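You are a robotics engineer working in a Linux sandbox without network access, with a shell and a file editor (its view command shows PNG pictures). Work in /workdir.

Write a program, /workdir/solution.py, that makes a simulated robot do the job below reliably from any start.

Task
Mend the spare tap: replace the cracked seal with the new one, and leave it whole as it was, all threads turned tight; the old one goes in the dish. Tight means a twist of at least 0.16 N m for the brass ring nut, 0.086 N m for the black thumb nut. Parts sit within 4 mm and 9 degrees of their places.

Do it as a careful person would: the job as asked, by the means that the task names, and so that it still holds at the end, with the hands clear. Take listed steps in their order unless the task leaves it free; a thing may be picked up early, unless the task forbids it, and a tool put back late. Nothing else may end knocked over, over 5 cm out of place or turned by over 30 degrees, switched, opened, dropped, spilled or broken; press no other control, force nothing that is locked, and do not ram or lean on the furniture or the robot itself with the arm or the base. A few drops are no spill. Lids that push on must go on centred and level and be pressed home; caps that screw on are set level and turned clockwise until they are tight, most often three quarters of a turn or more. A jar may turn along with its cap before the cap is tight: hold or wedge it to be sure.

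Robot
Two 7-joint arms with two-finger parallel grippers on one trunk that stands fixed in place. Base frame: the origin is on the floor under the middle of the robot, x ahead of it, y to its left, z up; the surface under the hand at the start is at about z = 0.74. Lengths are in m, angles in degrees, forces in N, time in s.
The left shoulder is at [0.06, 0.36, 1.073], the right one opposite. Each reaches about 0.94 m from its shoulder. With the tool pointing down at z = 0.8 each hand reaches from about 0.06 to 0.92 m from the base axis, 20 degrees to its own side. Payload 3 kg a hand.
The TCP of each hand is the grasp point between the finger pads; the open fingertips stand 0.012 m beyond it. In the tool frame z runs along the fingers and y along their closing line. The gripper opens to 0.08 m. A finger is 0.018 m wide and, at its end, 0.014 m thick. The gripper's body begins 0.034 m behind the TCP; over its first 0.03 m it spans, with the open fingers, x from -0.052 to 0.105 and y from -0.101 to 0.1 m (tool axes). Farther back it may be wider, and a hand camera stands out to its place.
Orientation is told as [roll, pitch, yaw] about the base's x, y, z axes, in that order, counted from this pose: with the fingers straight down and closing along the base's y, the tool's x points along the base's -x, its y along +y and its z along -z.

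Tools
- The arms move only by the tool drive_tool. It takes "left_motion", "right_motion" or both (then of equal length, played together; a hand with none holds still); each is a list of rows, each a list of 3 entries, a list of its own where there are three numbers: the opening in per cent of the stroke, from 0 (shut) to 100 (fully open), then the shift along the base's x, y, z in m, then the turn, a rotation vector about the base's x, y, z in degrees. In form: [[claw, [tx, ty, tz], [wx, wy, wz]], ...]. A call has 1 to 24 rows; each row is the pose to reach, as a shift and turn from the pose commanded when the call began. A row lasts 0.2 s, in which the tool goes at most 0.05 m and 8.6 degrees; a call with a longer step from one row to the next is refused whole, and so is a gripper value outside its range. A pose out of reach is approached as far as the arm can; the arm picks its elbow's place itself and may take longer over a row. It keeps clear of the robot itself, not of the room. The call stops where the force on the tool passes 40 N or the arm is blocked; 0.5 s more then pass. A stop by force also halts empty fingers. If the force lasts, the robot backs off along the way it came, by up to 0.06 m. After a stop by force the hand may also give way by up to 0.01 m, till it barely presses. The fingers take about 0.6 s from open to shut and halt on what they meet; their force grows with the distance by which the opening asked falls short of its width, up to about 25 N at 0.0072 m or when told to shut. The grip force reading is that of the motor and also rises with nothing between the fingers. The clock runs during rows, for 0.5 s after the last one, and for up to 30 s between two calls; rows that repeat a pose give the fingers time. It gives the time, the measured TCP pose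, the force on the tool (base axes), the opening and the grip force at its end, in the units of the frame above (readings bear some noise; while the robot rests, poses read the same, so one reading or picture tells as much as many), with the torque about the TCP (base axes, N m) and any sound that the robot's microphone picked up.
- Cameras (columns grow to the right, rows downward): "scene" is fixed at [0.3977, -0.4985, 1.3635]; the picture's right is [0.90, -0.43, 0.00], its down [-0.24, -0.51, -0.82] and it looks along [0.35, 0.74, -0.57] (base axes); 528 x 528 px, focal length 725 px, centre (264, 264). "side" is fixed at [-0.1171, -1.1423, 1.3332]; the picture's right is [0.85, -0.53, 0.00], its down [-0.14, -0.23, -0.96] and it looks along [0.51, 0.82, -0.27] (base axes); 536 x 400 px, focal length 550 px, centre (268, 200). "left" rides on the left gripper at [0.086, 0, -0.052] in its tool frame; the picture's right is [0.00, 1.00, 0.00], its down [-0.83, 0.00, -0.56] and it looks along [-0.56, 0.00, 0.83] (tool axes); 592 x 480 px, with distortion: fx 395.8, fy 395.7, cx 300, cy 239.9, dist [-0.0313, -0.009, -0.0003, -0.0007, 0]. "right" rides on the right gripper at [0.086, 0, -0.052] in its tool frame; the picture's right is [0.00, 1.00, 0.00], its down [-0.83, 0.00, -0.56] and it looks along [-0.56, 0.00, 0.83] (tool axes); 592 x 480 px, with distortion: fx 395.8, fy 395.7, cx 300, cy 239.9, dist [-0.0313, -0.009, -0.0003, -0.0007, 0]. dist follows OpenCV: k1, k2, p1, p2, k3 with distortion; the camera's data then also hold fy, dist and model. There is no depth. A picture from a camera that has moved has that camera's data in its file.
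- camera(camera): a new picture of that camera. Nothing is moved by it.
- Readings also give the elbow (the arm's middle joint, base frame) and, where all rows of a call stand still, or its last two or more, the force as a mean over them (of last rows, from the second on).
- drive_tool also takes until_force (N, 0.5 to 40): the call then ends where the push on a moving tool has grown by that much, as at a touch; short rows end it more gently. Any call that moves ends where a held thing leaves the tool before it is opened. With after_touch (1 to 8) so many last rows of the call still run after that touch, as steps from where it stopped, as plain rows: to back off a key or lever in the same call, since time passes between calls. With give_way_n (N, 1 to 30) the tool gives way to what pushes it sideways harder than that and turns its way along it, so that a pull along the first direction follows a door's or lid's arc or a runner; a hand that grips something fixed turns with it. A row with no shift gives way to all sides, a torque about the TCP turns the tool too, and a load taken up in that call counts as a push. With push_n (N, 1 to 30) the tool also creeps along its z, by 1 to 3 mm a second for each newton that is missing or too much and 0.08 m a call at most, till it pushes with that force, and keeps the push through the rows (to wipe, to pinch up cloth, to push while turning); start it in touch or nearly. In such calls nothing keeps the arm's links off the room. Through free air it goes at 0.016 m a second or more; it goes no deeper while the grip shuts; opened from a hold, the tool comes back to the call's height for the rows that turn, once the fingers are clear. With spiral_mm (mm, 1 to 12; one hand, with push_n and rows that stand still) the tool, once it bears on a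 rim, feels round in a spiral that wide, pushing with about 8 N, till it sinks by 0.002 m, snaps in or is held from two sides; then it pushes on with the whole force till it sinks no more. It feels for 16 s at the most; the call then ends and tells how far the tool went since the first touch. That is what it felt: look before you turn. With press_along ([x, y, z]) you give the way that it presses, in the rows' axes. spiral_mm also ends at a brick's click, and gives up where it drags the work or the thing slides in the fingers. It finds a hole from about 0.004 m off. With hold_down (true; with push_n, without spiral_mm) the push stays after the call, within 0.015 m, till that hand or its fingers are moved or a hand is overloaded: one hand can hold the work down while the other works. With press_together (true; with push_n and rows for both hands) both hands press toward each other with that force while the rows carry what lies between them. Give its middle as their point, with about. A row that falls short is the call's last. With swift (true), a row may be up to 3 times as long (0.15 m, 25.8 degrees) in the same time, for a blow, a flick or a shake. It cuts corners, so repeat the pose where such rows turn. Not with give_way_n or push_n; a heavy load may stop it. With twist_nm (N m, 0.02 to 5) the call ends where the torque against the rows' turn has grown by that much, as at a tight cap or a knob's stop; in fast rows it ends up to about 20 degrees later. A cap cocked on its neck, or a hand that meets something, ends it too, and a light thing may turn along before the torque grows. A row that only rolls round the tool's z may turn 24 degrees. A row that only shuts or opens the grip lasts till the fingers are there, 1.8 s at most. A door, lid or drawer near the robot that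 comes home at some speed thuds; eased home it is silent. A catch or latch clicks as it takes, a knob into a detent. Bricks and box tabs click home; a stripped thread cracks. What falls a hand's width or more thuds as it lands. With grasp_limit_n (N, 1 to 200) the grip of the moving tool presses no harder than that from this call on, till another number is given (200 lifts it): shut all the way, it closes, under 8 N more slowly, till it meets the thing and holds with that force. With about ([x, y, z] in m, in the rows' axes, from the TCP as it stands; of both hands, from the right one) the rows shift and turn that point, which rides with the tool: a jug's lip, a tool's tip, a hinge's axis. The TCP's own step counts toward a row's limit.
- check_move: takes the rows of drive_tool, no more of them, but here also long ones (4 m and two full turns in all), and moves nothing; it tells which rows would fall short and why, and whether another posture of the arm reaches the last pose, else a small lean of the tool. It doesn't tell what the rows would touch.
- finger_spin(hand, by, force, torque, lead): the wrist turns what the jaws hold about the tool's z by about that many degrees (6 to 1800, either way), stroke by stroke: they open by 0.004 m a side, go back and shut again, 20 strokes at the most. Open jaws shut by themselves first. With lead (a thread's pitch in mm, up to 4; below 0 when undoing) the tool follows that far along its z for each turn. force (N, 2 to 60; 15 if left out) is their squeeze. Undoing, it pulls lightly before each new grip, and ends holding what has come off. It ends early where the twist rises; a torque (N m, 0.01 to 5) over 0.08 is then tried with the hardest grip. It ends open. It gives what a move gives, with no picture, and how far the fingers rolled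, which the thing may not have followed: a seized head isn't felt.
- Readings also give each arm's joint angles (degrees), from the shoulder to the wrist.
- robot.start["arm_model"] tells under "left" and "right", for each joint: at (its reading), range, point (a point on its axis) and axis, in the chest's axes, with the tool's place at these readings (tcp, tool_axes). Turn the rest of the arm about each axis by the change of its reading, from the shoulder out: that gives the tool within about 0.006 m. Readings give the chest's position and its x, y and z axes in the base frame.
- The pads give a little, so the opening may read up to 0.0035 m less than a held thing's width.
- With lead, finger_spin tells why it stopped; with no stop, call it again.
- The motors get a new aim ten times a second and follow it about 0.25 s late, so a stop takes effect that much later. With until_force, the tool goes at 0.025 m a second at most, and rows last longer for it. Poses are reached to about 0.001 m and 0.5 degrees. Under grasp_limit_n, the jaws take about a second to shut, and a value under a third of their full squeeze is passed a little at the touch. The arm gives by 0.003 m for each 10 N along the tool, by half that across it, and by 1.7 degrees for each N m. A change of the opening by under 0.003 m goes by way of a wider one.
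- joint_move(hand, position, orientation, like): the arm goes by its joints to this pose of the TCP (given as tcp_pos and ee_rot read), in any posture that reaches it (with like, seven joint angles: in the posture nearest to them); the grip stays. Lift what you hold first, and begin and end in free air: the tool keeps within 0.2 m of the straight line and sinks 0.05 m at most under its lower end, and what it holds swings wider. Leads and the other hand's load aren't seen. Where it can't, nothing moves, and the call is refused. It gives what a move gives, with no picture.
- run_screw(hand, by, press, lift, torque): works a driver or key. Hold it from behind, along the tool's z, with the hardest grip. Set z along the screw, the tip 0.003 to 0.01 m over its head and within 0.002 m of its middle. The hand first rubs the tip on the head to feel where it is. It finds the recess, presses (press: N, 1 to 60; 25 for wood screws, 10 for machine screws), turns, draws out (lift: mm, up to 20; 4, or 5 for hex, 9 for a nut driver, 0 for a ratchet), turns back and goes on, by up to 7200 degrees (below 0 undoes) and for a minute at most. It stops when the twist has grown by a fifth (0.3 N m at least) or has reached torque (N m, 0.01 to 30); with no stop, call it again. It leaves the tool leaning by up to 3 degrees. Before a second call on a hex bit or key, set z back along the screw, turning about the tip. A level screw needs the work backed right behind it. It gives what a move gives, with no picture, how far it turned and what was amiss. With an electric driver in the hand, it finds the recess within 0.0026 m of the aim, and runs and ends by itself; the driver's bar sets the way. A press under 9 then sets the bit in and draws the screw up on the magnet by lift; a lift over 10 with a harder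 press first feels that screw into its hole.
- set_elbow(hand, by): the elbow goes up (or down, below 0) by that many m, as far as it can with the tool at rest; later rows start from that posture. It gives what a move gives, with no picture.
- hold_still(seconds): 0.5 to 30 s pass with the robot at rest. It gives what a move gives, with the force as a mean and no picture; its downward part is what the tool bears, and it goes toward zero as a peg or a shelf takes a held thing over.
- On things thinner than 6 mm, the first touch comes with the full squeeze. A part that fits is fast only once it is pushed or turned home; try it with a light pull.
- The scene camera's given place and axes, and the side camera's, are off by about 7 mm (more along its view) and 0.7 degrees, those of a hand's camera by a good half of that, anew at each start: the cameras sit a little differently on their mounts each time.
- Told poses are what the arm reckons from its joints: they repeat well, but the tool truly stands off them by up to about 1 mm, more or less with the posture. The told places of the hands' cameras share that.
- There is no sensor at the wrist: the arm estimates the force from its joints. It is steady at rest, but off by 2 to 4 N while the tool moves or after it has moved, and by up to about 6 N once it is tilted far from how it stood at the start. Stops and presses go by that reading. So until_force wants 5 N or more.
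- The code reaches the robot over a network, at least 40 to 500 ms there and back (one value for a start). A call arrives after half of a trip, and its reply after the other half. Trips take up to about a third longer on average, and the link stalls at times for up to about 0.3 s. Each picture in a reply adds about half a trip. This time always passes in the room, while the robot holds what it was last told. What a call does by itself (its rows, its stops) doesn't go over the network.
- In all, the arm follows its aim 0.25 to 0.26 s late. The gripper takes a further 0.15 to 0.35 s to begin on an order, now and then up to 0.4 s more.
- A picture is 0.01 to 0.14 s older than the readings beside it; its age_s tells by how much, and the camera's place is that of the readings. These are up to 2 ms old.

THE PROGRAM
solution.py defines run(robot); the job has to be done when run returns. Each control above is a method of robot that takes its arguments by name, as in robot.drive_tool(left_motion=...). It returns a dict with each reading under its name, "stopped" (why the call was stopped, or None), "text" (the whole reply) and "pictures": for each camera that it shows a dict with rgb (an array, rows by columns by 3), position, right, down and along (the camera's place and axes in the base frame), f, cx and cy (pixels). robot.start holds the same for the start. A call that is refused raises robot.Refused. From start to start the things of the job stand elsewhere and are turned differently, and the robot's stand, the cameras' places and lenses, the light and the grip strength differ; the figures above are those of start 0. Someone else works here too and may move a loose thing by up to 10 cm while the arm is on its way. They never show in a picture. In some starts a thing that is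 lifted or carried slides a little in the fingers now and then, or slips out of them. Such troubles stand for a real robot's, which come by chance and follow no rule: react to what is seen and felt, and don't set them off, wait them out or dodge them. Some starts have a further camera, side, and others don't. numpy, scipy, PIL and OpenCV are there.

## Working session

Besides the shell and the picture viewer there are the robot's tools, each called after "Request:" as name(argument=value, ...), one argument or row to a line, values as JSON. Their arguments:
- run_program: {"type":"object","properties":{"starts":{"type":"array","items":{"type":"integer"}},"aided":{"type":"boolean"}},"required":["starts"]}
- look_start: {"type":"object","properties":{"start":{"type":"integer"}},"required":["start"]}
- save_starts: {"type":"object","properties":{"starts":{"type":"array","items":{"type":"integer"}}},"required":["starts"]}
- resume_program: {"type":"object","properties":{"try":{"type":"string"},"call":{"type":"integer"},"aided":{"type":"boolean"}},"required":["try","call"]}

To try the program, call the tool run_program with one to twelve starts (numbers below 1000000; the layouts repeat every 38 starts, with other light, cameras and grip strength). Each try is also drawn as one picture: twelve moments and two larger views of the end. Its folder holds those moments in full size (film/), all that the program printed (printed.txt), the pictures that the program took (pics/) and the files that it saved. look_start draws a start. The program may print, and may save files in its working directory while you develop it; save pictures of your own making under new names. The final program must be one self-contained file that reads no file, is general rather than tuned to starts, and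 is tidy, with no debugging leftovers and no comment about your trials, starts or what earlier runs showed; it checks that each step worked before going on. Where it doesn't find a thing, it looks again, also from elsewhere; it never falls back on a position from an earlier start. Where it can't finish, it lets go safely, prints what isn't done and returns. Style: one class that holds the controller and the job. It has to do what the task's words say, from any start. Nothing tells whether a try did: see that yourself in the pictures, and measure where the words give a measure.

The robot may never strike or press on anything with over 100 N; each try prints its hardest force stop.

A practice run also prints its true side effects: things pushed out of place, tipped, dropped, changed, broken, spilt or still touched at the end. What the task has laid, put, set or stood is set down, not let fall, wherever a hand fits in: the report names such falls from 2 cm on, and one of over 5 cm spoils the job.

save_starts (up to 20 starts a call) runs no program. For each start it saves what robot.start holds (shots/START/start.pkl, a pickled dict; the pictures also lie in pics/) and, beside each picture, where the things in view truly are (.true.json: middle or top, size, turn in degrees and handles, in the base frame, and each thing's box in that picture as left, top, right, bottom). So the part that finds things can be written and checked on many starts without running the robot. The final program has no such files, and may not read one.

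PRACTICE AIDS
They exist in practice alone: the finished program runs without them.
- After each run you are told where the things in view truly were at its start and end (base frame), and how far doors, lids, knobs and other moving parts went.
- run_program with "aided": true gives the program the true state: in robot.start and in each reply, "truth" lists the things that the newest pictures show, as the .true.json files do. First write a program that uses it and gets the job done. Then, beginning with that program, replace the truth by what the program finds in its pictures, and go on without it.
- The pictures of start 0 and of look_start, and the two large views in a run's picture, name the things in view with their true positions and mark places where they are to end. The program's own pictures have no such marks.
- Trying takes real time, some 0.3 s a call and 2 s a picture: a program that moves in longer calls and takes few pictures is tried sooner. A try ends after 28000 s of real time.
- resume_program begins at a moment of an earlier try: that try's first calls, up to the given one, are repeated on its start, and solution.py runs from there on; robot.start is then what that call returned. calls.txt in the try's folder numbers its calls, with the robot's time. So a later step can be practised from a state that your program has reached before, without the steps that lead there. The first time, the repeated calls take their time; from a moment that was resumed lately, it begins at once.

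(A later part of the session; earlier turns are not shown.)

View /workdir/tmp.png

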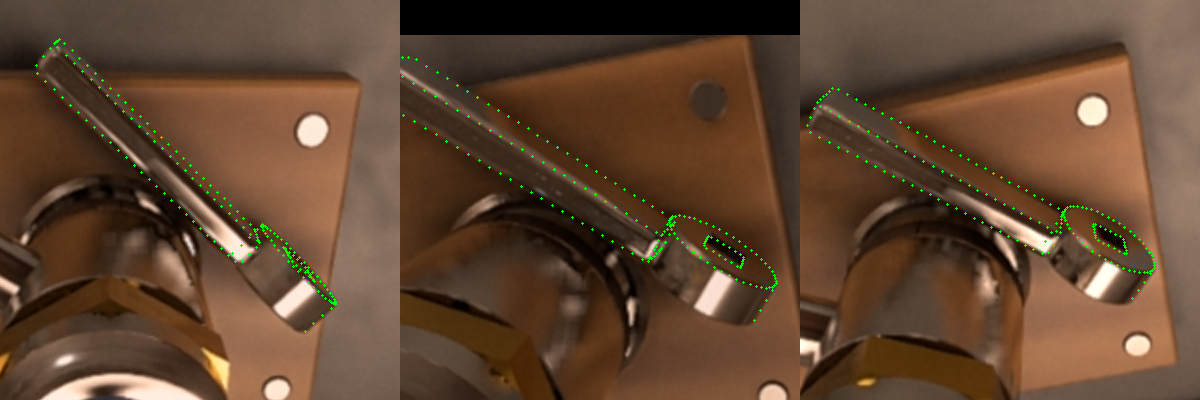

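```bash
cd /workdir && wc -l src/*.py && cat src/c_job.py | sed -n 1,420p
```

```text
  339 src/a_geom.py
  136 src/b_models.py
 1034 src/c_job.py
   23 src/y_diag.py
   12 src/y_exp.py
   53 src/y_grips.py
   31 src/y_stress.py
    5 src/y_survey.py
   37 src/y_thumb.py
   63 src/z_dev.py
 1733 total


# ---------------------------------------------------------------- the controller and the job

TABLE_HEIGHT = 0.74
SHOULDER = np.array([0.06, 0.36, 1.073])
WRIST_HEIGHT = 0.207
WRIST_OFFSET = 0.088
REACH = 0.715
LEEWAY = 0.425
STROKE = 0.08
TOUCH = 7.0
PLAIN_TWIST = 0.5
HOVER = 0.075
CLEAR = 0.155
TRAVEL = 0.2
STRIDE = 0.025
ATTEMPTS = 6
# Things that stand behind the tap lean back by at least this much for their height.
BACK_SLOPE = 0.25
# Hand places from which to look for the tap.
VANTAGES = [(0.58, 0.2), (0.55, 0.07), (0.55, 0.35), (0.45, 0.2), (0.68, 0.2), (0.5, -0.1)]
# Hand places (from the tap's foot) and yaws from which the camera sees the bench.
LOOKOUTS = [((-0.17, -0.10, 0.26), 0), ((-0.19, 0.09, 0.29), 0), ((-0.17, 0.28, 0.26), 0),
            ((-0.05, 0.26, 0.25), 0), ((-0.09, 0.22, 0.25), -90), ((-0.09, -0.07, 0.25), -90),
            ((-0.09, 0.0, 0.25), -180)]


def bearing(place):
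    """The direction from the left shoulder to a place."""
    return np.degrees(np.arctan2(place[1] - SHOULDER[1], place[0] - SHOULDER[0]))


class TapMender:
    def __init__(self, robot):
        self.robot = robot
        self.reading = robot.start
        self.aim = self.hand()
        self.claw = 100.0
        self.mount = pose()
        self.vantages = cycle(VANTAGES)
        self.grey = None
        self.tap = None
        self.home = {}
        self.mounted = {}
        self.lying = {}
        self.lost = {}
        self.astray = []
        self.missed = []
        self.held = None
        self.grasp = None
        self.hold = None
        self.source = None
        self.clutter = np.zeros((0, 3))
        self.ground = None
        self.bench = None
        self.brink = None
        self.reserved = {}

    # ------------------------------------------------------------ moving

    def hand(self):
        measured = pose(self.reading["left_tcp_pos"])
        measured[:3, :3] = Rotation.from_euler("xyz", self.reading["left_ee_rot"], degrees=True).as_matrix()
        return measured

    def width(self):
        return self.reading["left_grip_width"]

    def drive(self, poses, **options):
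        """Run through the poses; gives the reason if the arm stopped on the way."""
        for first in range(0, len(poses), 24):
            batch = poses[first:first + 24]
            rows = [[self.claw, (p[:3, 3] - self.aim[:3, 3]).tolist(), rotation_between(self.aim, p).tolist()]
                    for p in batch]
            self.reading = self.robot.drive_tool(left_motion=rows, **options)
            self.aim = batch[-1]
            if self.reading["stopped"]:
                measured = self.hand()
                nearest = min(batch, key=lambda p: sum(gap(p, measured)))
                self.aim = raised(nearest, measured[2, 3] - nearest[2, 3])
                if gap(self.aim, measured)[0] > 3 or "measured one" in self.reading["stopped"]:
                    self.aim = measured
                break
        self.check_hold()
        return self.reading["stopped"]

    def check_hold(self):
        if self.held and self.width() < self.hold.least:
            name, self.lost[self.held] = self.held, self.held_pose()
            self.held = None
            raise RuntimeError(f"the {name} slipped out of the fingers")

    def move(self, *targets):
        """Go through free air, and let the measured pose correct the reckoning of the aim."""
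        stops = [self.aim, *targets]
        stopped = self.drive([p for a, b in zip(stops, stops[1:]) for p in course(a, b)] + [targets[-1]])
        measured = self.hand()
        distance, angle = gap(self.aim, measured)
        if stopped or distance > 8 or angle > 5:
            self.aim = measured
            raise RuntimeError(f"the hand did not get there: {stopped or 'out of reach'}")
        share = 1.0 if distance > 1.2 or angle > 0.8 else 0.3
        error = np.r_[measured[:3, 3] - self.aim[:3, 3], np.radians(rotation_between(self.aim, measured))]
        self.aim = nudged(self.aim, share * error)

    def feel(self, target, stride=4 * MM):
        """Go slowly, and stop at a touch; tells whether there was one."""
        return bool(self.drive(course(self.aim, target, stride), until_force=TOUCH))

    def travel(self, target):
        """Go over the things on the bench to a pose; a held part stays low, where a slip does least harm."""
        if (tilt_of(self.aim) > 35) != (tilt_of(target) > 35):
            via = pose(self.tap[:3, 3] + [-0.12, 0.05, TRAVEL], 40)
            start, end = (raised(p, max(0, via[2, 3] - p[2, 3])) for p in (self.aim, target))
            return self.move(start, via, end, target)
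        path = [self.aim, *course(self.aim, target, STRIDE)]
        body = hand_points(max(self.width(), self.claw * STROKE / 100))
        if self.held:
            path = [raised(p, min(self.aim[2, 3], target[2, 3]) - p[2, 3]) for p in path]
            body = np.vstack([body, placed(np.linalg.inv(self.grasp), THINGS[self.held].model[:, :3])])
        points = np.array([placed(p, body) for p in path])
        lacking = (self.obstacles()[..., -1][cells(points)] - points[..., 2]).max(1).clip(0)
        steps = np.arange(len(path))
        rises = (lacking - STRIDE * np.abs(steps[:, None] - steps)).max(1)
        return self.move(*[raised(p, rise) for p, rise in zip(path, rises)], target)

    def carrying_height(self):
        """A height over the table that clears every loose thing, wherever it may have been moved."""
        return HOVER if "spout" in self.lying else 0.03

    def set_opening(self, opening):
        self.claw = float(np.clip(100 * opening / STROKE, 0, 100))
        self.drive([self.aim])

    def shut(self):
        self.claw = 0.0
        self.drive([self.aim], grasp_limit_n=200)

    def close_on(self, name, hold, where):
        """Shut the fingers on a part that is at this pose."""
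        self.shut()
        self.source = where if name in self.lying else None
        self.lying.pop(name, None)
        self.mounted.pop(name, None)
        if not hold.least < self.width() < hold.most:
            width, self.lost[name] = self.width(), where
            self.set_opening(max(hold.open, width + 8 * MM))
            raise RuntimeError(f"the fingers shut at {width / MM:.0f} mm, not on the {name}")
        self.held, self.hold = name, hold
        self.grasp = np.linalg.inv(where) @ self.hand()
        self.reserved.pop(name, None)

    def let_go(self):
        """Open the fingers; gives the pose at which the part is left."""
        where, self.held = self.held_pose(), None
        self.set_opening(self.hold.open)
        return where

    def held_pose(self):
        return self.hand() @ np.linalg.inv(self.grasp)

    def move_right_hand_aside(self):
        way = np.array([0.45, -0.42, 1.12]) - self.reading["right_tcp_pos"]
        count = int(np.linalg.norm(way) / 0.04) + 1
        rows = [[100, (way * (k + 1) / count).tolist(), [0, 0, 0]] for k in range(count)]
        self.reading = self.robot.drive_tool(right_motion=rows)

    # ------------------------------------------------------------ seeing

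    def look(self):
        reply = self.robot.camera(camera="left")
        self.reading = {**self.reading, **reply}
        self.check_hold()
        view = make_view(reply["pictures"]["left"])
        view.camera = view.told @ self.mount
        if not self.held:
            for finger in fingers(self.width()):
                outline = cv2.convexHull(project(view, placed(self.hand(), finger)).astype(np.int32))
                cv2.fillConvexPoly(view.clear, outline, 0)
            view.clear = cv2.erode(view.clear, np.ones((9, 9)))
        return view

    def has_hue(self, view, name, where):
        """Whether a coloured thing shows its own colour here; any other must not show the new seal's."""
        if name not in HUES:
            return not self.has_hue(view, "new seal", where)
        hue, points = HUES[name]
        tints = sample(view.colour, project(view, placed(where, points * MM)))[:, 1:] - self.grey
        return np.mean((tints @ hue > 0.08) & (unit(tints) @ hue > 0.8)) > 0.35

    @staticmethod
    def match(view, name, guess, spread):
        """A thing's best fit near a guess, and its score; a hexagon is tried at several turns."""
        spec = THINGS[name]
        spread = (*spread[:5], spread[5] * bool(spec.turn))
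        yaws = (0, 15, -15, 30) if spec.turn == 60 else (0,)
        return best([fit([view], shape, guess @ pose(yaw=yaw), spread) for yaw in yaws for shape in spec.shapes])

    def refine(self, view, name, guess, spread):
        """Like match, but with the thing farther off or tilted if that fits clearly better."""
        near = self.match(view, name, guess, spread)
        far, _ = self.match(view, name, guess, (3, 3, 3, 7, 7, 5))
        far = self.match(view, name, far, (1, 1, 1, 2, 2, 2))
        return far if far[1] > near[1] + 0.04 else near

    @staticmethod
    def pointing(views, name, where):
        """The pose of the spout or handle, turned about its hub to where its arm shows best."""
        return best([fit(views, THINGS[name].arm, where @ pose(yaw=yaw), (0, 0, 0, 0, 0, 4))
                     for yaw in range(0, 360, 12)])[0]

    def resembles(self, view, name, where):
        """Whether a fit also has the thing's colour and its arm."""
        arm = THINGS[name].arm
        return self.has_hue(view, name, where) and (
            arm is None or fit([view], arm, where, (0.5, 0.5, 0.5, 0, 0, 0.5), search=False)[1] > 0.22)

    def floor(self, name, where):
        """Height of what lies under a thing: the plate, the dish or the table."""
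        supports = [(self.tap, (50, 65), PLATE_TOP)]
        if name != "dish" and "dish" in self.lying:
            supports.append((self.lying["dish"], (45, 38), DISH_FLOOR))
        return self.tap[2, 3] + sum(height for support, half, height in supports
                                    if (np.abs(placed(np.linalg.inv(support), where[:3, 3])[:2]) / MM < half).all())

    def spot(self, view, name, centre, radius):
        """Poses and scores of what looks like this thing lying near centre, best first."""
        spec = THINGS[name]
        yaws = [0] if name == "spout" else np.arange(0, max(spec.turn, 1), 4)
        guesses = scan(view, spec.model, np.r_[centre[:2], self.tap[2, 3]], radius, yaws, 6)
        if np.linalg.norm(centre[:2] - self.tap[:2, 3]) < radius + 0.05:
            guesses += scan(view, spec.model, self.tap[:3, 3] + PLATE_TOP * UP, 0.08, yaws, 2)
        if name == "spout":
            guesses = [self.pointing([view], name, guess) for guess in guesses[:3]]
        found = [best([fit([view], shape, guess, (1.5, 1.5, 0.7, 0, 0, 2 * bool(spec.turn))) for shape in spec.shapes])
                 for guess in guesses]
        found = [(where, score) for where, score in found
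                 if score > 0.22 and self.resembles(view, name, where) and not self.taken(name, where)]
        return sorted(found, key=lambda result: -result[1])

    def spot_anywhere(self, view, name):
        return self.spot(view, name, table_spot(view, self.tap[2, 3]), 0.24)

    def verify(self, view, name, guess):
        """The pose of a thing that lies at the guess, flat or propped up on something; else None.

        Just where it was last seen, a thing also counts if it is partly hidden.
        """
        level = pose([*guess[:2, 3], self.floor(name, guess)], yaw_of(guess))
        where, score = self.match(view, name, level, (3, 3, 0.7, 0, 0, 4))
        propped, propped_score = self.refine(view, name, guess, (2, 2, 2, 3, 3, 3))
        sunk = placed(propped, THINGS[name].model[:, :3])[:, 2].min() < self.tap[2, 3] - 3 * MM
        if tilt_of(propped) > 7 and propped_score > score + 0.08 and not sunk:
            where, score = propped, propped_score
        else:
            where[2, 3] = level[2, 3]
        unmoved = name in self.lying and gap(where, self.lying[name])[0] < 2
        return where if score > THINGS[name].score - 0.07 * unmoved and self.resembles(view, name, where) else None

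    def confirm(self, view, name, guess):
        """The pose of a thing that lies at the guess or has been moved a little way, or None."""
        where = self.verify(view, name, guess)
        if where is None:
            others = [self.verify(view, name, other) for other, _ in self.spot(view, name, guess[:3, 3], 0.12)[:3]]
            where = next((other for other in others if other is not None), None)
        return where

    def taken(self, name, where):
        """Whether something else is known to be at this place, which a thing's own colour overrules."""
        others = [other for key, other in {**self.lying, "tap": self.tap}.items() if key not in (name, "dish")]
        return name not in HUES and (self.ground.query(where[:2, 3])[0] > 0.065
                                     or any(np.linalg.norm((other - where)[:2, 3]) < 0.02 for other in others))

    def lookouts(self):
        return [pose(self.tap[:3, 3] + place, yaw) for place, yaw in LOOKOUTS]

    def search(self, name):
        """Look for a thing on the post and all over the bench, beginning near where it last was."""
        for record in (self.lying, self.mounted):
            if name in record:
                self.lost[name] = record.pop(name)
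        last = self.lost.setdefault(name, self.tap)
        over_post = last[2, 3] > self.tap[2, 3] + 0.02 and np.linalg.norm((last - self.tap)[:2, 3]) < 0.06
        if over_post and self.find_on_post(name, last, 0.4):
            return
        doubtful = []
        for lookout in sorted(self.lookouts(), key=lambda p: gap(p @ pose((0.11, 0, -0.25)), last)[0]):
            self.travel(lookout)
            found = self.spot_anywhere(self.look(), name)
            if found and found[0][1] > THINGS[name].score + 0.06 and self.inspect(name, found.pop(0)[0]):
                return
            doubtful += found[:2]
        if over_post and self.find_on_post(name, last, 0.22):
            return
        doubtful.sort(key=lambda result: -result[1])
        if not any(self.inspect(name, guess) for guess, _ in doubtful[:6]):
            raise RuntimeError(f"the {name} is nowhere to be seen")

    def view_post(self):
        """A picture of the post from the side of an upright hand."""
        self.travel(pose(self.tap[:3, 3] + (CLEAR + 0.025) * UP))
        return self.look()

    def find_on_post(self, name, last, least):
        """Whether a lost part shows on the post, home or at any other height, with at least this score."""
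        view, home = self.view_post(), pose(self.home[name][:3, 3], yaw_of(last))
        seated = self.match(view, name, home, (0.7, 0.7, 2, 2, 2, 5))
        other = best([self.match(view, name, raised(home, rise), (1.5, 1.5, 2, 4, 4, 8))
                      for rise in np.arange(0, self.tap[2, 3] + STUD_TOP + 4 * MM - home[2, 3], 6 * MM)])
        where, score = other if other[1] > seated[1] + 0.08 else seated
        if score > least and self.resembles(view, name, where):
            self.mounted[name] = where
            del self.lost[name]
        return name in self.mounted

    def inspect(self, name, guess):
        """Take a close look at a place; tells whether the thing lies there."""
        middle = placed(guess, THINGS[name].model[:, :3]).mean(0)
        above = pose([*middle[:2], self.tap[2, 3] + CLEAR + 0.015], bearing(middle))
        lookouts = [above @ pose((-back, 0, 0)) for back in np.arange(0.02, 0.12, 0.02)]
        lookout = next(filter(self.reachable, lookouts), None)
        if lookout is None:
            return False
        self.travel(lookout)
        return self.note(name, self.confirm(self.look(), name, guess))

    def note(self, name, where):
        """Record where a thing was seen to lie, if it was."""
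        if where is not None:
            self.lying[name] = where
            self.lost.pop(name, None)
        return where is not None

    def locate(self, name):
        """Make sure of where a loose thing lies now."""
        if name not in self.lying or not self.inspect(name, self.lying[name]):
            self.search(name)
        return self.lying[name]

    def measure_grasp(self, view):
        """Find out how the part sits in the fingers, as it may have slid."""
        where, score = self.refine(view, self.held, self.held_pose(), (1.2, 1.2, 0.7, 0.6, 0.6, 1.5))
        if score > 0.2:
            self.grasp = np.linalg.inv(where) @ self.hand()
        return score > 0.2

    def see_mounted(self, view, name):
        """The pose of a part that ought to be on the post."""
        where, score = self.match(view, name, self.mounted[name], (0.7, 0.7, 2, 2, 2, 5))
        if score < 0.2:
            self.lost[name] = self.mounted.pop(name)
            raise RuntimeError(f"the {name} does not show on the tap")
        return where

    # ------------------------------------------------------------ survey

    def plate_in(self, view, centre, radius, yaws):
        """The pose of the tap's base plate as one view shows it, or None; glare may hide its colour."""
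        found = [fit([view], PLATE, guess, (2, 2, 5, 0, 0, 2))
                 for rise in (-0.01, 0, 0.01) for guess in scan(view, PLATE, centre + rise * UP, radius, yaws, 3)]
        found = [(where, score + 0.12 * self.has_hue(view, "plate", where)) for where, score in found]
        return best(found)[0] if found and best(found)[1] > 0.44 else None

    def find_plate(self):
        """Look for the tap afresh, each time from another place."""
        self.mount = pose()
        for _ in VANTAGES:
            self.move(pose((*next(self.vantages), TABLE_HEIGHT + 0.31)))
            view = self.look()
            self.grey = table_hue(view)
            where = self.plate_in(view, table_spot(view, TABLE_HEIGHT), 0.25, np.arange(-90, 90, 3))
            if where is not None:
                self.tap = pose([*where[:2, 3], TABLE_HEIGHT], yaw_of(where))
                return
        raise RuntimeError("the tap is nowhere to be seen")

    def adjust(self, views, change):
        """Correct the camera's seat on the hand and the tap's place."""
        self.mount, self.tap = nudged(self.mount, change[:6]), nudged(self.tap, change[6:])
        for view in views:
            view.camera = view.told @ self.mount

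    def reconcile(self, views):
        """Bring roughly into agreement where each of the views shows the plate."""
        points = PLATE[::20, :3]
        spread = np.r_[np.array([5, 5, 8]) * MM, np.radians([0.5] * 3), 0.02, 0.02, 0.1 * MM, np.radians([0.2, 0.2, 2])]
        seen = [(view, self.plate_in(view, self.tap[:3, 3], 0.05, yaw_of(self.tap) + np.array([-2, 0, 2])))
                for view in views]
        seen = [(view, project(view, placed(where, points))) for view, where in seen if where is not None]

        def misfit(x):
            mount, tap = nudged(self.mount, (x * spread)[:6]), nudged(self.tap, (x * spread)[6:])
            errors = [project(view, placed(tap, points), view.told @ mount) - pixels for view, pixels in seen]
            return np.r_[np.ravel(errors) / 2, x / 2]

        self.adjust(views, least_squares(misfit, np.zeros(12), loss="soft_l1").x * spread)

    def calibrate(self, views, model, doubt):
        """Fit the tap's place and the camera's seat on the hand to the views together."""
        spread = np.r_[np.full(3, 3 * MM * doubt), np.radians([0.5 * doubt] * 3),
                       4 * MM * doubt, 4 * MM * doubt, 0.1 * MM, np.radians([0.2, 0.2, 1])]

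        def state(x):
            return nudged(self.tap, x[6:]), [view.told @ nudged(self.mount, x[:6]) for view in views]

        found, score = align(views, model, state, spread)
        self.adjust(views, found)
        return score

    def survey(self):
        """Find the tap, learn how its parts stand, and map the bench."""
        self.find_plate()
        wide = []
        for lookout in self.lookouts():
            self.move(lookout)
            wide.append(self.look())
        whole = np.vstack([PLATE, THUMB + np.r_[0, 0, THINGS["thumb nut"].seat * MM, np.zeros(10)]])
        self.grey = table_hue(wide[1])
        self.reconcile(wide)
```

```bash
cd /workdir && cat src/b_models.py
```

```text
# ---------------------------------------------------------------- the tap, its parts and the hand

PLATE = np.vstack([loft(rectangle(99.4, 129.4, 0.5, spacing=4), rectangle(99.4, 129.4, 15.3, spacing=4))]
                  + [loft(circle(3.9, 17, x, y, 16)) for x in (-38, 38) for y in (-53, 53)])
POST = np.vstack([lathe((18, 96.3), (16, 98.3)), lathe((13.2, 98.5), (13.2, 105.7), (11.2, 107.7)),
                  lathe((8.7, 107.7), (8.7, 112))])
DISH_RIM = rectangle(99.4, 84.4, 20, corner=12, spacing=4)
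DISH = loft(DISH_RIM * [0.945, 0.935, 0.075], DISH_RIM, DISH_RIM * [0.945, 0.935, 1.1])
SEAL = lathe((25, 0), (25, 9), (20.8, 9), (19.6, 7.7), (19.6, 1.2))
TUBE = pipe(8.1, (26, 23), (45, 23), (90, 57), (125, 57), (140, 45), (140, 1))
SPOUT = np.vstack([lathe((25, 0), (25, 45.5), (24.5, 46), (20.8, 46), (19.6, 44.8), (19.6, 1.2)), TUBE])
HEXAGON = 26 * heading(np.arange(6) * 60.0)[:, :2]
RING = np.vstack([loft(polygon(HEXAGON, 0), polygon(HEXAGON, 12)), lathe((18, 12), (18, 0))])
DOME = np.vstack([lathe((23.7, 0), (23.7, 7.7)), lathe((13.5, 12.5), (13.5, 1)),
                  loft(circle(23.7, 7.7), circle(22, 10.3), circle(19, 12.3), rims=False)])
LEVER = np.vstack([loft(rectangle(68, 15.7, 2.3, x=47.7), rectangle(68, 15.7, 7, x=47.7)),
                   loft(rectangle(65.5, 11.6, 9, x=46.7))])
HANDLE = np.vstack([lathe((14.3, 0), (14.3, 11), (13.6, 12)), loft(rectangle(9.7, 9.7, 12, spacing=1.5)), LEVER])
THUMB = lathe((10.5, 0.3), (10.5, 12.5), (9, 14))
UPTURNED_THUMB = np.vstack([lathe((10.5, 1.5), (10.5, 13.8)), loft(circle(3.2, 13.8, count=16))])

# A seal sits too deep on the post for an upright hand, so the hand leans beside the post.
LEAN_YAW = 120.0
# At this yaw the wrist can swing the hand from leaning back to leaning far forward.
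TIP_YAW = -130.0


def grip(place, width, yaw=0.0, lean=0.0, spare=16.0, stance=LEAN_YAW - 180):
    """A way to hold a part: the hand's pose in its frame, the widths held and open, and a round part's usual turn."""
    return SimpleNamespace(hand=pose(np.array(place) * MM, yaw, lean), open=(width + spare) * MM,
                           least=(0.9 * width - 2) * MM, most=(1.13 * width + 2) * MM, stance=stance)


def leaning(place, width, yaws=(0,), spare=12.0, leans=(0, 15, -15, 30, -22)):
    """Upright and leaning grips with the fingertips at a place of a part, to get it out of a tight spot."""
    return [grip(place + 9 * np.sin(np.radians(lean)) * heading(yaw) + 2.5 * bool(lean) * UP, width, yaw, lean, spare)
            for lean in leans for yaw in yaws]


def thing(model, turn, arm=None, score=0.33, upturned=None, **details):
    """A thing that looks the same after a turn by so many degrees (0: after any turn).

    Its arm, if it has one, shows which way it points; a fit must reach its score to count.
    Parts of the tap have, in mm above the table: seat, the height of their underside when home;
    mouth, the heights between which they find their way onto the post; rest, how far they slide down.
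    grips[0] is the grip for work on the tap, the others serve to shift a part on the table.
    """
    shapes = [model] if upturned is None else [model, upturned]
    return SimpleNamespace(model=model, shapes=shapes, turn=turn, arm=arm, score=score, **details)


RIM_GRIP = grip((0, 21.5, 14), 7.0, spare=9)
SEAL_GRIPS = [grip((5, 0, 16), 48.7, lean=50, stance=LEAN_YAW), *leaning((0, 0, 14), 48.7, spare=16),
              *leaning((0, 21.5, 14), 7.0, (0, 180), 9), *leaning((0, 21.5, 16.5), 7.0, (0, 180), 5, leans=[0])]
SPOUT_GRIPS = [grip((55, 0, 32), 16.8, spare=22), *leaning((55, 0, 32), 16.8, (0, 180)),
               *leaning((41, 0, 24), 16.8, (0, 180)), *leaning((21.5, 0, 46), 7.0, (90, -90))]
RING_GRIPS = [grip((0, 0, 14), 44.5, spare=22), *leaning((0, 0, 14), 44.5), *leaning((0, 20.2, 14), 4.5, (0, 180), 11)]
DOME_GRIPS = [grip((0, 0, 13), 46.2), *leaning((0, 0, 13.5), 46.2),
              *leaning((0, 16.8, 14), 13.0, (0, 180), 6, leans=[0])]
HANDLE_GRIPS = [grip((0, 0, 14), 27.2, yaw=180), *leaning((0, 0, 14), 27.2, (0, 180, 30, -30, 150, -150)),
                *leaning((35, 0, 14), 15.0, (0, 180)), *leaning((65, 0, 14), 15.0, (0, 180))]
THUMB_GRIPS = [grip((0, 0, 14.5), 20.0), *leaning((0, 0, 14.5), 20.0),
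               grip((5, 0, 17), 20.0, lean=50, spare=10, stance=LEAN_YAW)]
TIP_GRIPS = [grip((0, 0, 17), 20.0, lean=lean, spare=8, stance=TIP_YAW) for lean in (-22, 50)]
THINGS = {
    "plate": thing(PLATE, 180),
    "dish": thing(DISH, 180),
    "old seal": thing(SEAL, 0, seat=31, mouth=(88, 82.5), rest=31, grips=SEAL_GRIPS),
    "new seal": thing(SEAL, 0, seat=31, mouth=(88, 82.5), rest=31, grips=SEAL_GRIPS),
    "spout": thing(SPOUT, 360, TUBE, seat=40, mouth=(88, 82), rest=40, grips=SPOUT_GRIPS),
    "ring nut": thing(RING, 60, seat=86, mouth=(100, 94.5), rest=95, grips=RING_GRIPS, pitch=1.5, twist=0.3),
    "dome": thing(DOME, 0, score=0.37, seat=98, mouth=(108, 102), rest=98, grips=DOME_GRIPS),
    "handle": thing(HANDLE, 360, LEVER, score=0.3, seat=112, mouth=(124.5, 118), rest=112.5, grips=HANDLE_GRIPS),
    "thumb nut": thing(THUMB, 0, score=0.42, seat=124, mouth=(135, 129.5), rest=130, grips=THUMB_GRIPS,
                       pitch=1.0, twist=0.16, upturned=UPTURNED_THUMB),
}
# The coloured things: the way in which their colour differs from the table's, and points that show it.
HUES = {"plate": ((1, 0), circle(42, 16)), "dish": ((0.8, 0.6), DISH_RIM * [0.9, 0.9, 0.5]),
        "new seal": ((-1, 0), np.vstack([circle(22.8, 9), circle(22.8, 5)]))}
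STACK = ["thumb nut", "handle", "dome", "ring nut", "spout"]
NUTS = ("thumb nut", "ring nut")
PLATE_TOP = 15.5 * MM
DISH_FLOOR = 4 * MM
STUD_TOP = 133.5 * MM
THUMB_TOP = 138 * MM
FINGERTIP = 12 * MM


def block(xs, ys, zs):
    """Points on the faces of a box, given by its bounds in mm."""
    axes = [np.linspace(low, high, int((high - low) / 9) + 2) for low, high in (xs, ys, zs)]
    points = np.stack(np.meshgrid(*axes), -1).reshape(-1, 3)
    return points[((points == points.min(0)) | (points == points.max(0))).any(1)] * MM


HAND_BODY = np.vstack([block((-20, 20), (-101, 101), (34, 70)), block((-32, 32), (-101, 101), (70, 110)),
                       block((20, 52), (-45, 45), (44, 110)), block((-106, -20), (-24, 24), (48, 90)),
                       block((-45, 45), (-45, 45), (110, 250))])
CAMERA_EDGE = np.array([-106, 0, 34]) * MM
FINGER = np.vstack([block((-9, 9), (0, 14), (-12, 6)), block((-10, 10), (4, 26), (6, 20)),
                    block((-12, 12), (10, 38), (20, 34))])


def fingers(opening):
    return [(FINGER + [0, opening / 2, 0]) * [1, side, 1] for side in (1, -1)]


def hand_points(opening):
    return np.vstack([HAND_BODY, *fingers(opening)])


# ---------------------------------------------------------------- room on the bench

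CELL = 3 * MM
MAP_CORNER = np.array([0.0, -0.6])
MAP_SIZE = 500


def cells(points):
    indices = np.clip(((points[..., :2] - MAP_CORNER) / CELL).astype(int), 0, MAP_SIZE - 1)
    return indices[..., 0], indices[..., 1]


def relief(points):
    """Height maps of the points, grown by one to seven cells."""
    heights = np.full((MAP_SIZE, MAP_SIZE), -9, np.float32)
    np.maximum.at(heights, cells(points), points[:, 2])
    discs = [cv2.getStructuringElement(cv2.MORPH_ELLIPSE, (2 * k + 1,) * 2) for k in range(1, 8)]
    return np.dstack([cv2.dilate(heights, disc) + (k + 1) * CELL for k, disc in enumerate(discs)])


def room(maps, points):
    """How far a body of points keeps clear of a relief; takes many bodies at once."""
    return (points[..., 2:].astype(np.float32) > maps[cells(points)]).all(-2).sum(-1) * CELL
```

```bash
cd /workdir && sed -n 420,740p src/c_job.py
```

```text
        self.reconcile(wide)
        if self.calibrate(wide, whole, 0.7) < 0.3:
            raise RuntimeError("what was taken for the tap does not look like it from elsewhere")
        close = []
        for yaw in (-180, -90, 0, 60):
            self.move(pose(self.tap[:3, 3] + (THUMB_TOP + 0.03) * UP, yaw))
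            close.append(self.look())
        self.calibrate(wide + close, whole, 0.5)
        self.touch_tap()
        if self.calibrate(wide[:2] + wide[-2:] + close, whole, 0.4) < 0.35:
            raise RuntimeError("the pictures of the tap do not agree")
        self.tap = pose([*placed(self.tap, [0, 0, 0.11])[:2], self.tap[2, 3]], yaw_of(self.tap))
        for name in STACK + ["old seal", "new seal"]:
            self.home[name] = pose(self.tap[:3, 3] + THINGS[name].seat * MM * UP)
        for name in ("handle", "spout"):
            self.home[name] = self.pointing(wide[:2] + wide[-2:], name, self.home[name])
        self.mounted = {name: self.home[name] for name in STACK + ["old seal"]}
        for name in ("dish", "new seal"):
            found = [result for view in wide[:3] for result in self.spot_anywhere(view, name)]
            if found and best(found)[1] > THINGS[name].score:
                self.lying[name], _ = best(found)
            else:
                self.search(name)
        self.map_bench(wide)

    def touch_tap(self):
        """Take the tap's height from a touch on the thumb nut."""
        top = pose(placed(self.tap, [0, 0, THUMB_TOP + FINGERTIP]), yaw_of(self.aim))
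        self.set_opening(0)
        self.move(raised(top, 8 * MM))
        if not self.feel(raised(top, -10 * MM), 2 * MM):
            raise RuntimeError("the top of the tap is not where it was seen")
        error = self.hand()[2, 3] - top[2, 3]
        self.tap = raised(self.tap, error)
        self.move(raised(top, 0.02))
        self.set_opening(STROKE)

    def front_edge(self, views, masks):
        """How far the table reaches from the tap toward the robot: to the first line along which little is bare."""
        depths = np.arange(0.12, 0.32, 0.002)
        lines = placed(self.tap, [[(-depth, y, 0) for y in np.arange(-0.3, 0.3, 0.01)] for depth in depths])
        bare = sum(sample(mask, project(view, lines)).sum(1) for view, mask in zip(views, masks))
        seen = sum(sample(view.clear, project(view, lines)).sum(1) for view in views)
        return min(depths[bare <= 0.35 * seen], default=depths[-1])

    def map_bench(self, views):
        """Note where the table is bare, and take everything else on it as an obstacle."""
        cell = 0.01
        steps = [np.arange(-0.32, 0.12, cell), np.arange(-0.36, 0.46, cell), np.arange(0, 0.17, 2 * cell)]
        grid = np.stack(np.meshgrid(*steps, indexing="ij"), -1) + self.tap[:3, 3]
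        free = np.zeros(grid.shape[:3], bool)
        masks = [bare_table(view, self.grey) for view in views]
        for view, mask in zip(views, masks):
            free |= sample(mask, project(view, grid).reshape(len(grid), -1, 2)).reshape(free.shape) > 0.99
        ground = grid[:, :, 0]
        known = [placed(where, THINGS[name].model[:, :3]) for name, where in {**self.lying, "plate": self.tap}.items()]
        bare = free[:, :, 0].astype(np.uint8)
        for points in known:
            outline = cv2.convexHull(points[:, :2].astype(np.float32))
            inside = np.array([[cv2.pointPolygonTest(outline, tuple(p[:2]), True) for p in row] for row in ground])
            bare |= inside > -0.012
        depth = self.front_edge(views, masks)
        self.brink = self.tap[0, 3] - depth
        bare[placed(np.linalg.inv(self.tap), ground)[..., 0] < -depth] = 0
        bare = largest_patch(cv2.morphologyEx(bare, cv2.MORPH_CLOSE, np.ones((3, 3))))
        table = cv2.fillConvexPoly(np.zeros_like(bare), cv2.convexHull(cv2.findNonZero(bare)), 1)
        table = cv2.erode(table, np.ones((7, 7)))
        crowded = (bare == 0) & ((table > 0) | (ground[..., 0] > self.tap[0, 3]))
        self.clutter = grid[crowded[:, :, None] & ~free]
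        margin = cv2.distanceTransform(np.pad(bare, 1), cv2.DIST_L2, 5)[1:-1, 1:-1] * cell
        self.ground = cKDTree(ground[margin > 0.035, :2])
        self.bench = ground[(margin > 0.045) & (ground[..., 1] < self.tap[1, 3] + 0.33)]

    # ------------------------------------------------------------ planning

    def obstacles(self, *ignored, fitted=(), slope=0.0):
        """The relief of the bench; some parts may be taken as fitted already, and the back as sloping."""
        clutter = self.clutter.copy()
        clutter[:, 0] += slope * (clutter[:, 2] - self.tap[2, 3]) * (clutter[:, 0] > self.tap[0, 3] + 0.04)
        things = {**self.lying, **self.mounted, "plate": self.tap}
        things = [*things.items(), *[(name, self.home[name]) for name in fitted]]
        points = [placed(where, THINGS[name].model[:, :3]) for name, where in things if name not in ignored]
        post = [circle(radius, height) for radius, height in ((28, 30), (19, 98), (13, 108), (6, 122), (3, 134))]
        return relief(np.vstack([*points, placed(self.tap, np.vstack(post) * MM), clutter]))

    def reachable(self, hand, stance=LEAN_YAW, spare=0):
        """Whether the arm gets there, its wrist over the surveyed bench, with so many mm and degrees to spare."""
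        shoulder = placed(np.linalg.inv(hand), SHOULDER)
        wrist, camera = placed(hand, [WRIST_HEIGHT * UP, CAMERA_EDGE]) - self.tap[:3, 3]
        limits = np.array([max(0.035, hand[0, 3] - self.tap[0, 3] + 0.015), LEEWAY]) - spare * MM
        if (wrist[:2] > limits).any() or camera[2] < 5 * MM:
            return False
        if np.hypot(np.hypot(*shoulder[:2]) - WRIST_OFFSET, shoulder[2] - WRIST_HEIGHT) > REACH - spare * MM:
            return False
        if tilt_of(hand) > 35:
            return abs(yaw_of(hand) - stance) < 8
        return -198 + spare < yaw_of(hand) - bearing(hand[:3, 3]) < 88 - spare

    @staticmethod
    def stances(name, where):
        """The poses that describe a thing at this place equally well."""
        turn = THINGS[name].turn
        return [where @ pose(yaw=yaw - yaw_of(where) * (not turn)) for yaw in range(0, 360, turn or 15)]

    def choose_grasp(self, name, holds):
        """The best way to take a part off the table that has not just failed, as its stance and a grip; or None."""
        on_plate = self.lying[name][2, 3] > self.tap[2, 3] + PLATE_TOP - 2 * MM
        obstacles = self.obstacles(name, "plate" if on_plate else None, slope=BACK_SLOPE)
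        options = []
        for rank, hold in enumerate(holds):
            body = hand_points(hold.open)
            for stance in self.stances(name, self.lying[name]):
                hand = stance @ hold.hand
                points = placed(hand, body)
                spare = room(obstacles, points)
                fresh = all(np.greater(gap(hand, missed), (6, 20)).any() for missed in self.missed)
                if spare and fresh and points[:, 2].min() > self.tap[2, 3] and self.reachable(hand):
                    effort = 0.01 * abs(yaw_of(hand)) + 0.1 * tilt_of(hand) + 0.4 * rank
                    options.append(((stance, hold), (spare + min(spare, 9 * MM)) / 2 / MM - effort))
        return best(options)[0] if options else None

    def choose_place(self, name, grasp, hold, *next_holds):
        """A roomy pose near the tap for a part that is held like this, from which it can be taken again."""
        turn = STACK.index(name) + 1 if name in STACK else len(STACK)
        obstacles = self.obstacles(name, fitted=STACK[turn:])
        shared = STACK[:turn] + ["seal"] * (name not in STACK)
        flip = np.array([1, 1, -1])
        booked = [space for key, space in self.reserved.items() if key not in shared]
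        booked = relief(np.vstack([self.tap[:3, 3], *booked]) * flip)
        outline = THINGS[name].model[::3, :3]
        usual = yaw_of(self.work_stance(name, self.home[name], grasp, 0) @ grasp)
        yaws = sorted(range(0, 360, 20), key=lambda yaw: abs(yaw_of(pose(yaw=yaw) @ grasp) - usual))[:11]
        if tilt_of(grasp) > 35:
            yaws = [LEAN_YAW - yaw_of(grasp)]
        far_end = outline[np.argmax(outline[:, 0])] * [0.95, 0, 0]
        options = []
        for rank, yaw in enumerate(yaws):
            part = placed(pose(yaw=yaw), outline)
            hands = [(pose(yaw=yaw) @ grasp, hold.open, LEAN_YAW)]
            hands += [(pose(yaw=yaw if THINGS[name].turn else later.stance) @ later.hand, later.open, later.stance)
                      for later in next_holds]
            places = self.bench[self.ground.query((self.bench + placed(pose(yaw=yaw), far_end))[:, :2])[0] < 0.008]
            spare = np.minimum(room(obstacles, part + places[:, None]), room(booked, (part + places[:, None]) * flip))
            for hand, opening, _ in hands:
                places, spare = places[spare > CELL], spare[spare > CELL]
                spare = np.minimum(spare, room(obstacles, placed(hand, hand_points(opening)) + places[:, None]))
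            worth = (spare + np.minimum(spare, 12 * MM) - 0.02 * np.linalg.norm(places - self.tap[:3, 3], axis=1)
                     - 0.15 * np.maximum(0, self.brink + 0.1 - places[:, 0]) - 0.2 * MM * rank)
            options += [(worth[k], places[k], yaw, hands) for k in np.flatnonzero(spare > CELL)]
        for _, place, yaw, hands in sorted(options, key=lambda option: -option[0]):
            if all(self.reachable(pose(place) @ hand, stance, 5) for hand, _, stance in hands):
                return pose(place, yaw)
        raise RuntimeError(f"there is no free place for the {name}")

    def reserve_places(self):
        """Keep room for the hand at the dish and the new seal, and for the two steps that need the most."""
        space = np.vstack([circle(radius, 5 if radius < 45 else 55, count=90) for radius in range(30, 101, 10)]) * MM
        self.reserved["hand"] = np.vstack([self.lying[name][:3, 3] + space for name in ("dish", "new seal")])
        hold = SEAL_GRIPS[0]
        place = self.choose_place("old seal", hold.hand, hold, RIM_GRIP)[:3, 3]
        hands = [placed(pose(place, used.stance) @ used.hand, hand_points(used.open)) for used in (hold, RIM_GRIP)]
        self.reserved["seal"] = np.vstack([*hands, place + SEAL[:, :3]])
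        hold = THINGS["spout"].grips[0]
        self.reserved["spout"] = placed(self.choose_place("spout", hold.hand, hold), SPOUT[:, :3] * [1, 1, 0])

    # ------------------------------------------------------------ work on the table

    def pick(self, name, holds):
        """Take a part off the table with the best of these grips; False if there is no room for any."""
        hidden = False
        for _ in range(ATTEMPTS):
            choice = self.choose_grasp(name, holds)
            if choice is None:
                return False
            stance, hold = choice
            self.claw = 100 * max(hold.open, 0.05) / STROKE
            self.travel(raised(stance @ hold.hand, HOVER))
            if not self.note(name, self.confirm(self.look(), name, stance)) and not hidden:
                hidden = gap(self.locate(name), stance)[0] < 3
                continue
            where = min(self.stances(name, self.lying[name]), key=lambda p: gap(p, stance)[1])
            if gap(where, stance)[0] > 8 or gap(where, stance)[1] > 6:
                continue
            self.claw = 100 * hold.open / STROKE
            self.missed.append(where @ hold.hand)
            self.move(raised(where @ hold.hand, 0.02))
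            if self.feel(where @ hold.hand) and self.hand()[2, 3] > (where @ hold.hand)[2, 3] + 2 * MM:
                self.move(raised(self.aim, HOVER))
                continue
            self.close_on(name, hold, where)
            self.missed.clear()
            self.move(raised(self.aim, self.carrying_height()))
            return True
        raise RuntimeError(f"the {name} could not be picked up")

    def set_down(self, where):
        """Lower the held part to this pose and let go; False if something is in the way."""
        name = self.held
        self.travel(raised(where @ self.grasp, self.carrying_height()))
        self.measure_grasp(self.look())
        hand = where @ self.grasp
        tips = placed(hand, np.vstack(fingers(self.hold.open)))[:, 2].min() - where[2, 3]
        hand = raised(hand, max(-1.5 * MM, 1.2 * MM - tips))
        self.move(raised(hand, 0.025))
        self.feel(hand)
        if self.hand()[2, 3] < hand[2, 3] + 6 * MM:
            self.let_go()
            self.lying[name] = where
        self.move(raised(self.aim, HOVER))
        return not self.held

    def park(self, *next_holds):
        """Put the held part down on a free place, and see where it lies; if there is none, put it back."""
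        name = self.held
        try:
            where = self.choose_place(name, self.grasp, self.hold, *next_holds)
        except RuntimeError:
            if self.source is not None:
                self.missed.append(self.source @ self.grasp)
                self.set_down(self.source)
            raise
        if not self.set_down(where):
            self.clutter = np.vstack([self.clutter, placed(where, THINGS[name].model[::7, :3])])
            raise RuntimeError(f"something is in the way of the {name}")
        if name in STACK:
            self.reserved[name] = placed(raised(self.aim, -HOVER), hand_points(self.hold.open))
        if not self.note(name, self.confirm(self.look(), name, where)):
            self.locate(name)

    def take(self, name):
        """Get a part into the hand in any way, wherever it is."""
        if name in self.lost:
            self.search(name)
        if name in self.mounted:
            self.take_from_post(name)
        elif not self.pick(name, THINGS[name].grips):
            self.lost[name] = self.lying.pop(name)
            self.missed.clear()
            raise RuntimeError(f"there is no room to take hold of the {name}")

    def fetch(self, name, hold):
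        """Get a part into the hand with this grip, shifting it first if it lies badly for that."""
        for _ in range(ATTEMPTS):
            if self.held == name and self.hold is hold:
                return
            if self.held:
                self.park(hold)
            if name in self.lost:
                self.search(name)
            if name in self.mounted or not self.pick(name, [hold]):
                self.take(name)
        raise RuntimeError(f"the {name} cannot be got into the right grip")

    def shows_bore(self, view):
        """Whether the held thumb nut has its dark hole on top."""
        middle, round_it = (sample(view.colour, project(view, placed(self.held_pose(), circle(radius, 14) * MM)))[:, 0]
                            for radius in (1.2, 6.5))
        return np.median(round_it) - np.median(middle) > 0.35

    def turn_over(self):
        """Lay down the upturned thumb nut and tip it twice, each time far enough for it to fall on."""
        name, (back, forward) = self.held, TIP_GRIPS
        self.park(back, forward)
        where = pose(self.lying[name][:3, 3], TIP_YAW)
        self.claw = 100 * back.open / STROKE
        self.travel(raised(where @ back.hand, HOVER))
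        self.move(raised(where @ back.hand, 0.02))
        self.feel(where @ back.hand)
        for pivot in (where, where @ pose((-14 * MM, 0, 0))):
            self.move(pivot @ back.hand)
            self.shut()
            self.move(raised(pivot @ back.hand, 0.01), raised(pivot @ forward.hand, 0.01), pivot @ forward.hand)
            self.set_opening(back.open)
        self.move(raised(self.aim, 0.03), raised(where, HOVER))
        self.locate(name)

    # ------------------------------------------------------------ work on the tap

    def work_stance(self, name, where, grasp, yaw):
        """The stance of a part on the tap that brings the hand nearest to this yaw."""
        yaw = LEAN_YAW if tilt_of(grasp) > 35 else yaw
        if THINGS[name].turn == 0:
            return pose(where[:3, 3], yaw - yaw_of(grasp))
        return min(self.stances(name, where), key=lambda p: abs(yaw_of(p @ grasp) - yaw))

    def above_post(self, where):
        return raised(where, self.tap[2, 3] + CLEAR - where[2, 3])

    def is_seated(self, name, seen):
        """Whether a part that shows at this pose is home; it cannot be lower than that."""
        offset = (seen - self.home[name])[:3, 3]
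        return np.linalg.norm([*offset[:2], max(0, offset[2])]) < 3 * MM

    def post_offset(self, view):
        """How far off the post shows from this posture of the arm."""
        where, score = fit([view], POST, self.tap, (1, 1, 0, 0, 0, 0))
        return np.r_[(where - self.tap)[:3, 3], 0, 0, 0] * (score > 0.35)

    def spin(self, name, by, **options):
        """Turn a nut with the fingers; gives the reason why the turning ended, if any."""
        lead = THINGS[name].pitch * np.sign(by)
        self.reading = self.robot.finger_spin(hand="left", by=by, lead=float(lead), **options)
        self.aim = self.hand()
        self.claw = min(100.0, 100 * self.width() / STROKE)
        reason = self.reading["stopped"] or ""
        if "nothing" in reason or np.linalg.norm((self.aim - self.tap)[:2, 3]) > 8 * MM:
            self.lost[name] = self.mounted.pop(name)
            raise RuntimeError(f"the fingers lost the {name}")
        self.mounted[name] = self.aim @ np.linalg.inv(THINGS[name].grips[0].hand)
        return reason

    def take_from_post(self, name):
        """Take hold of the topmost part, undo it if it is a nut, and lift it clear."""
        hold, yaw = THINGS[name].grips[0], -60 * (name in NUTS)
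        where = self.work_stance(name, self.mounted[name], hold.hand, yaw)
        self.claw = 100 * max(hold.open, 0.05) / STROKE
        self.travel(self.above_post(where) @ hold.hand)
        view = self.look()
        seen = self.see_mounted(view, name)
        seated = self.is_seated(name, seen)
        where = self.work_stance(name, pose((self.home[name] if seated else seen)[:3, 3], yaw_of(seen)), hold.hand, yaw)
```

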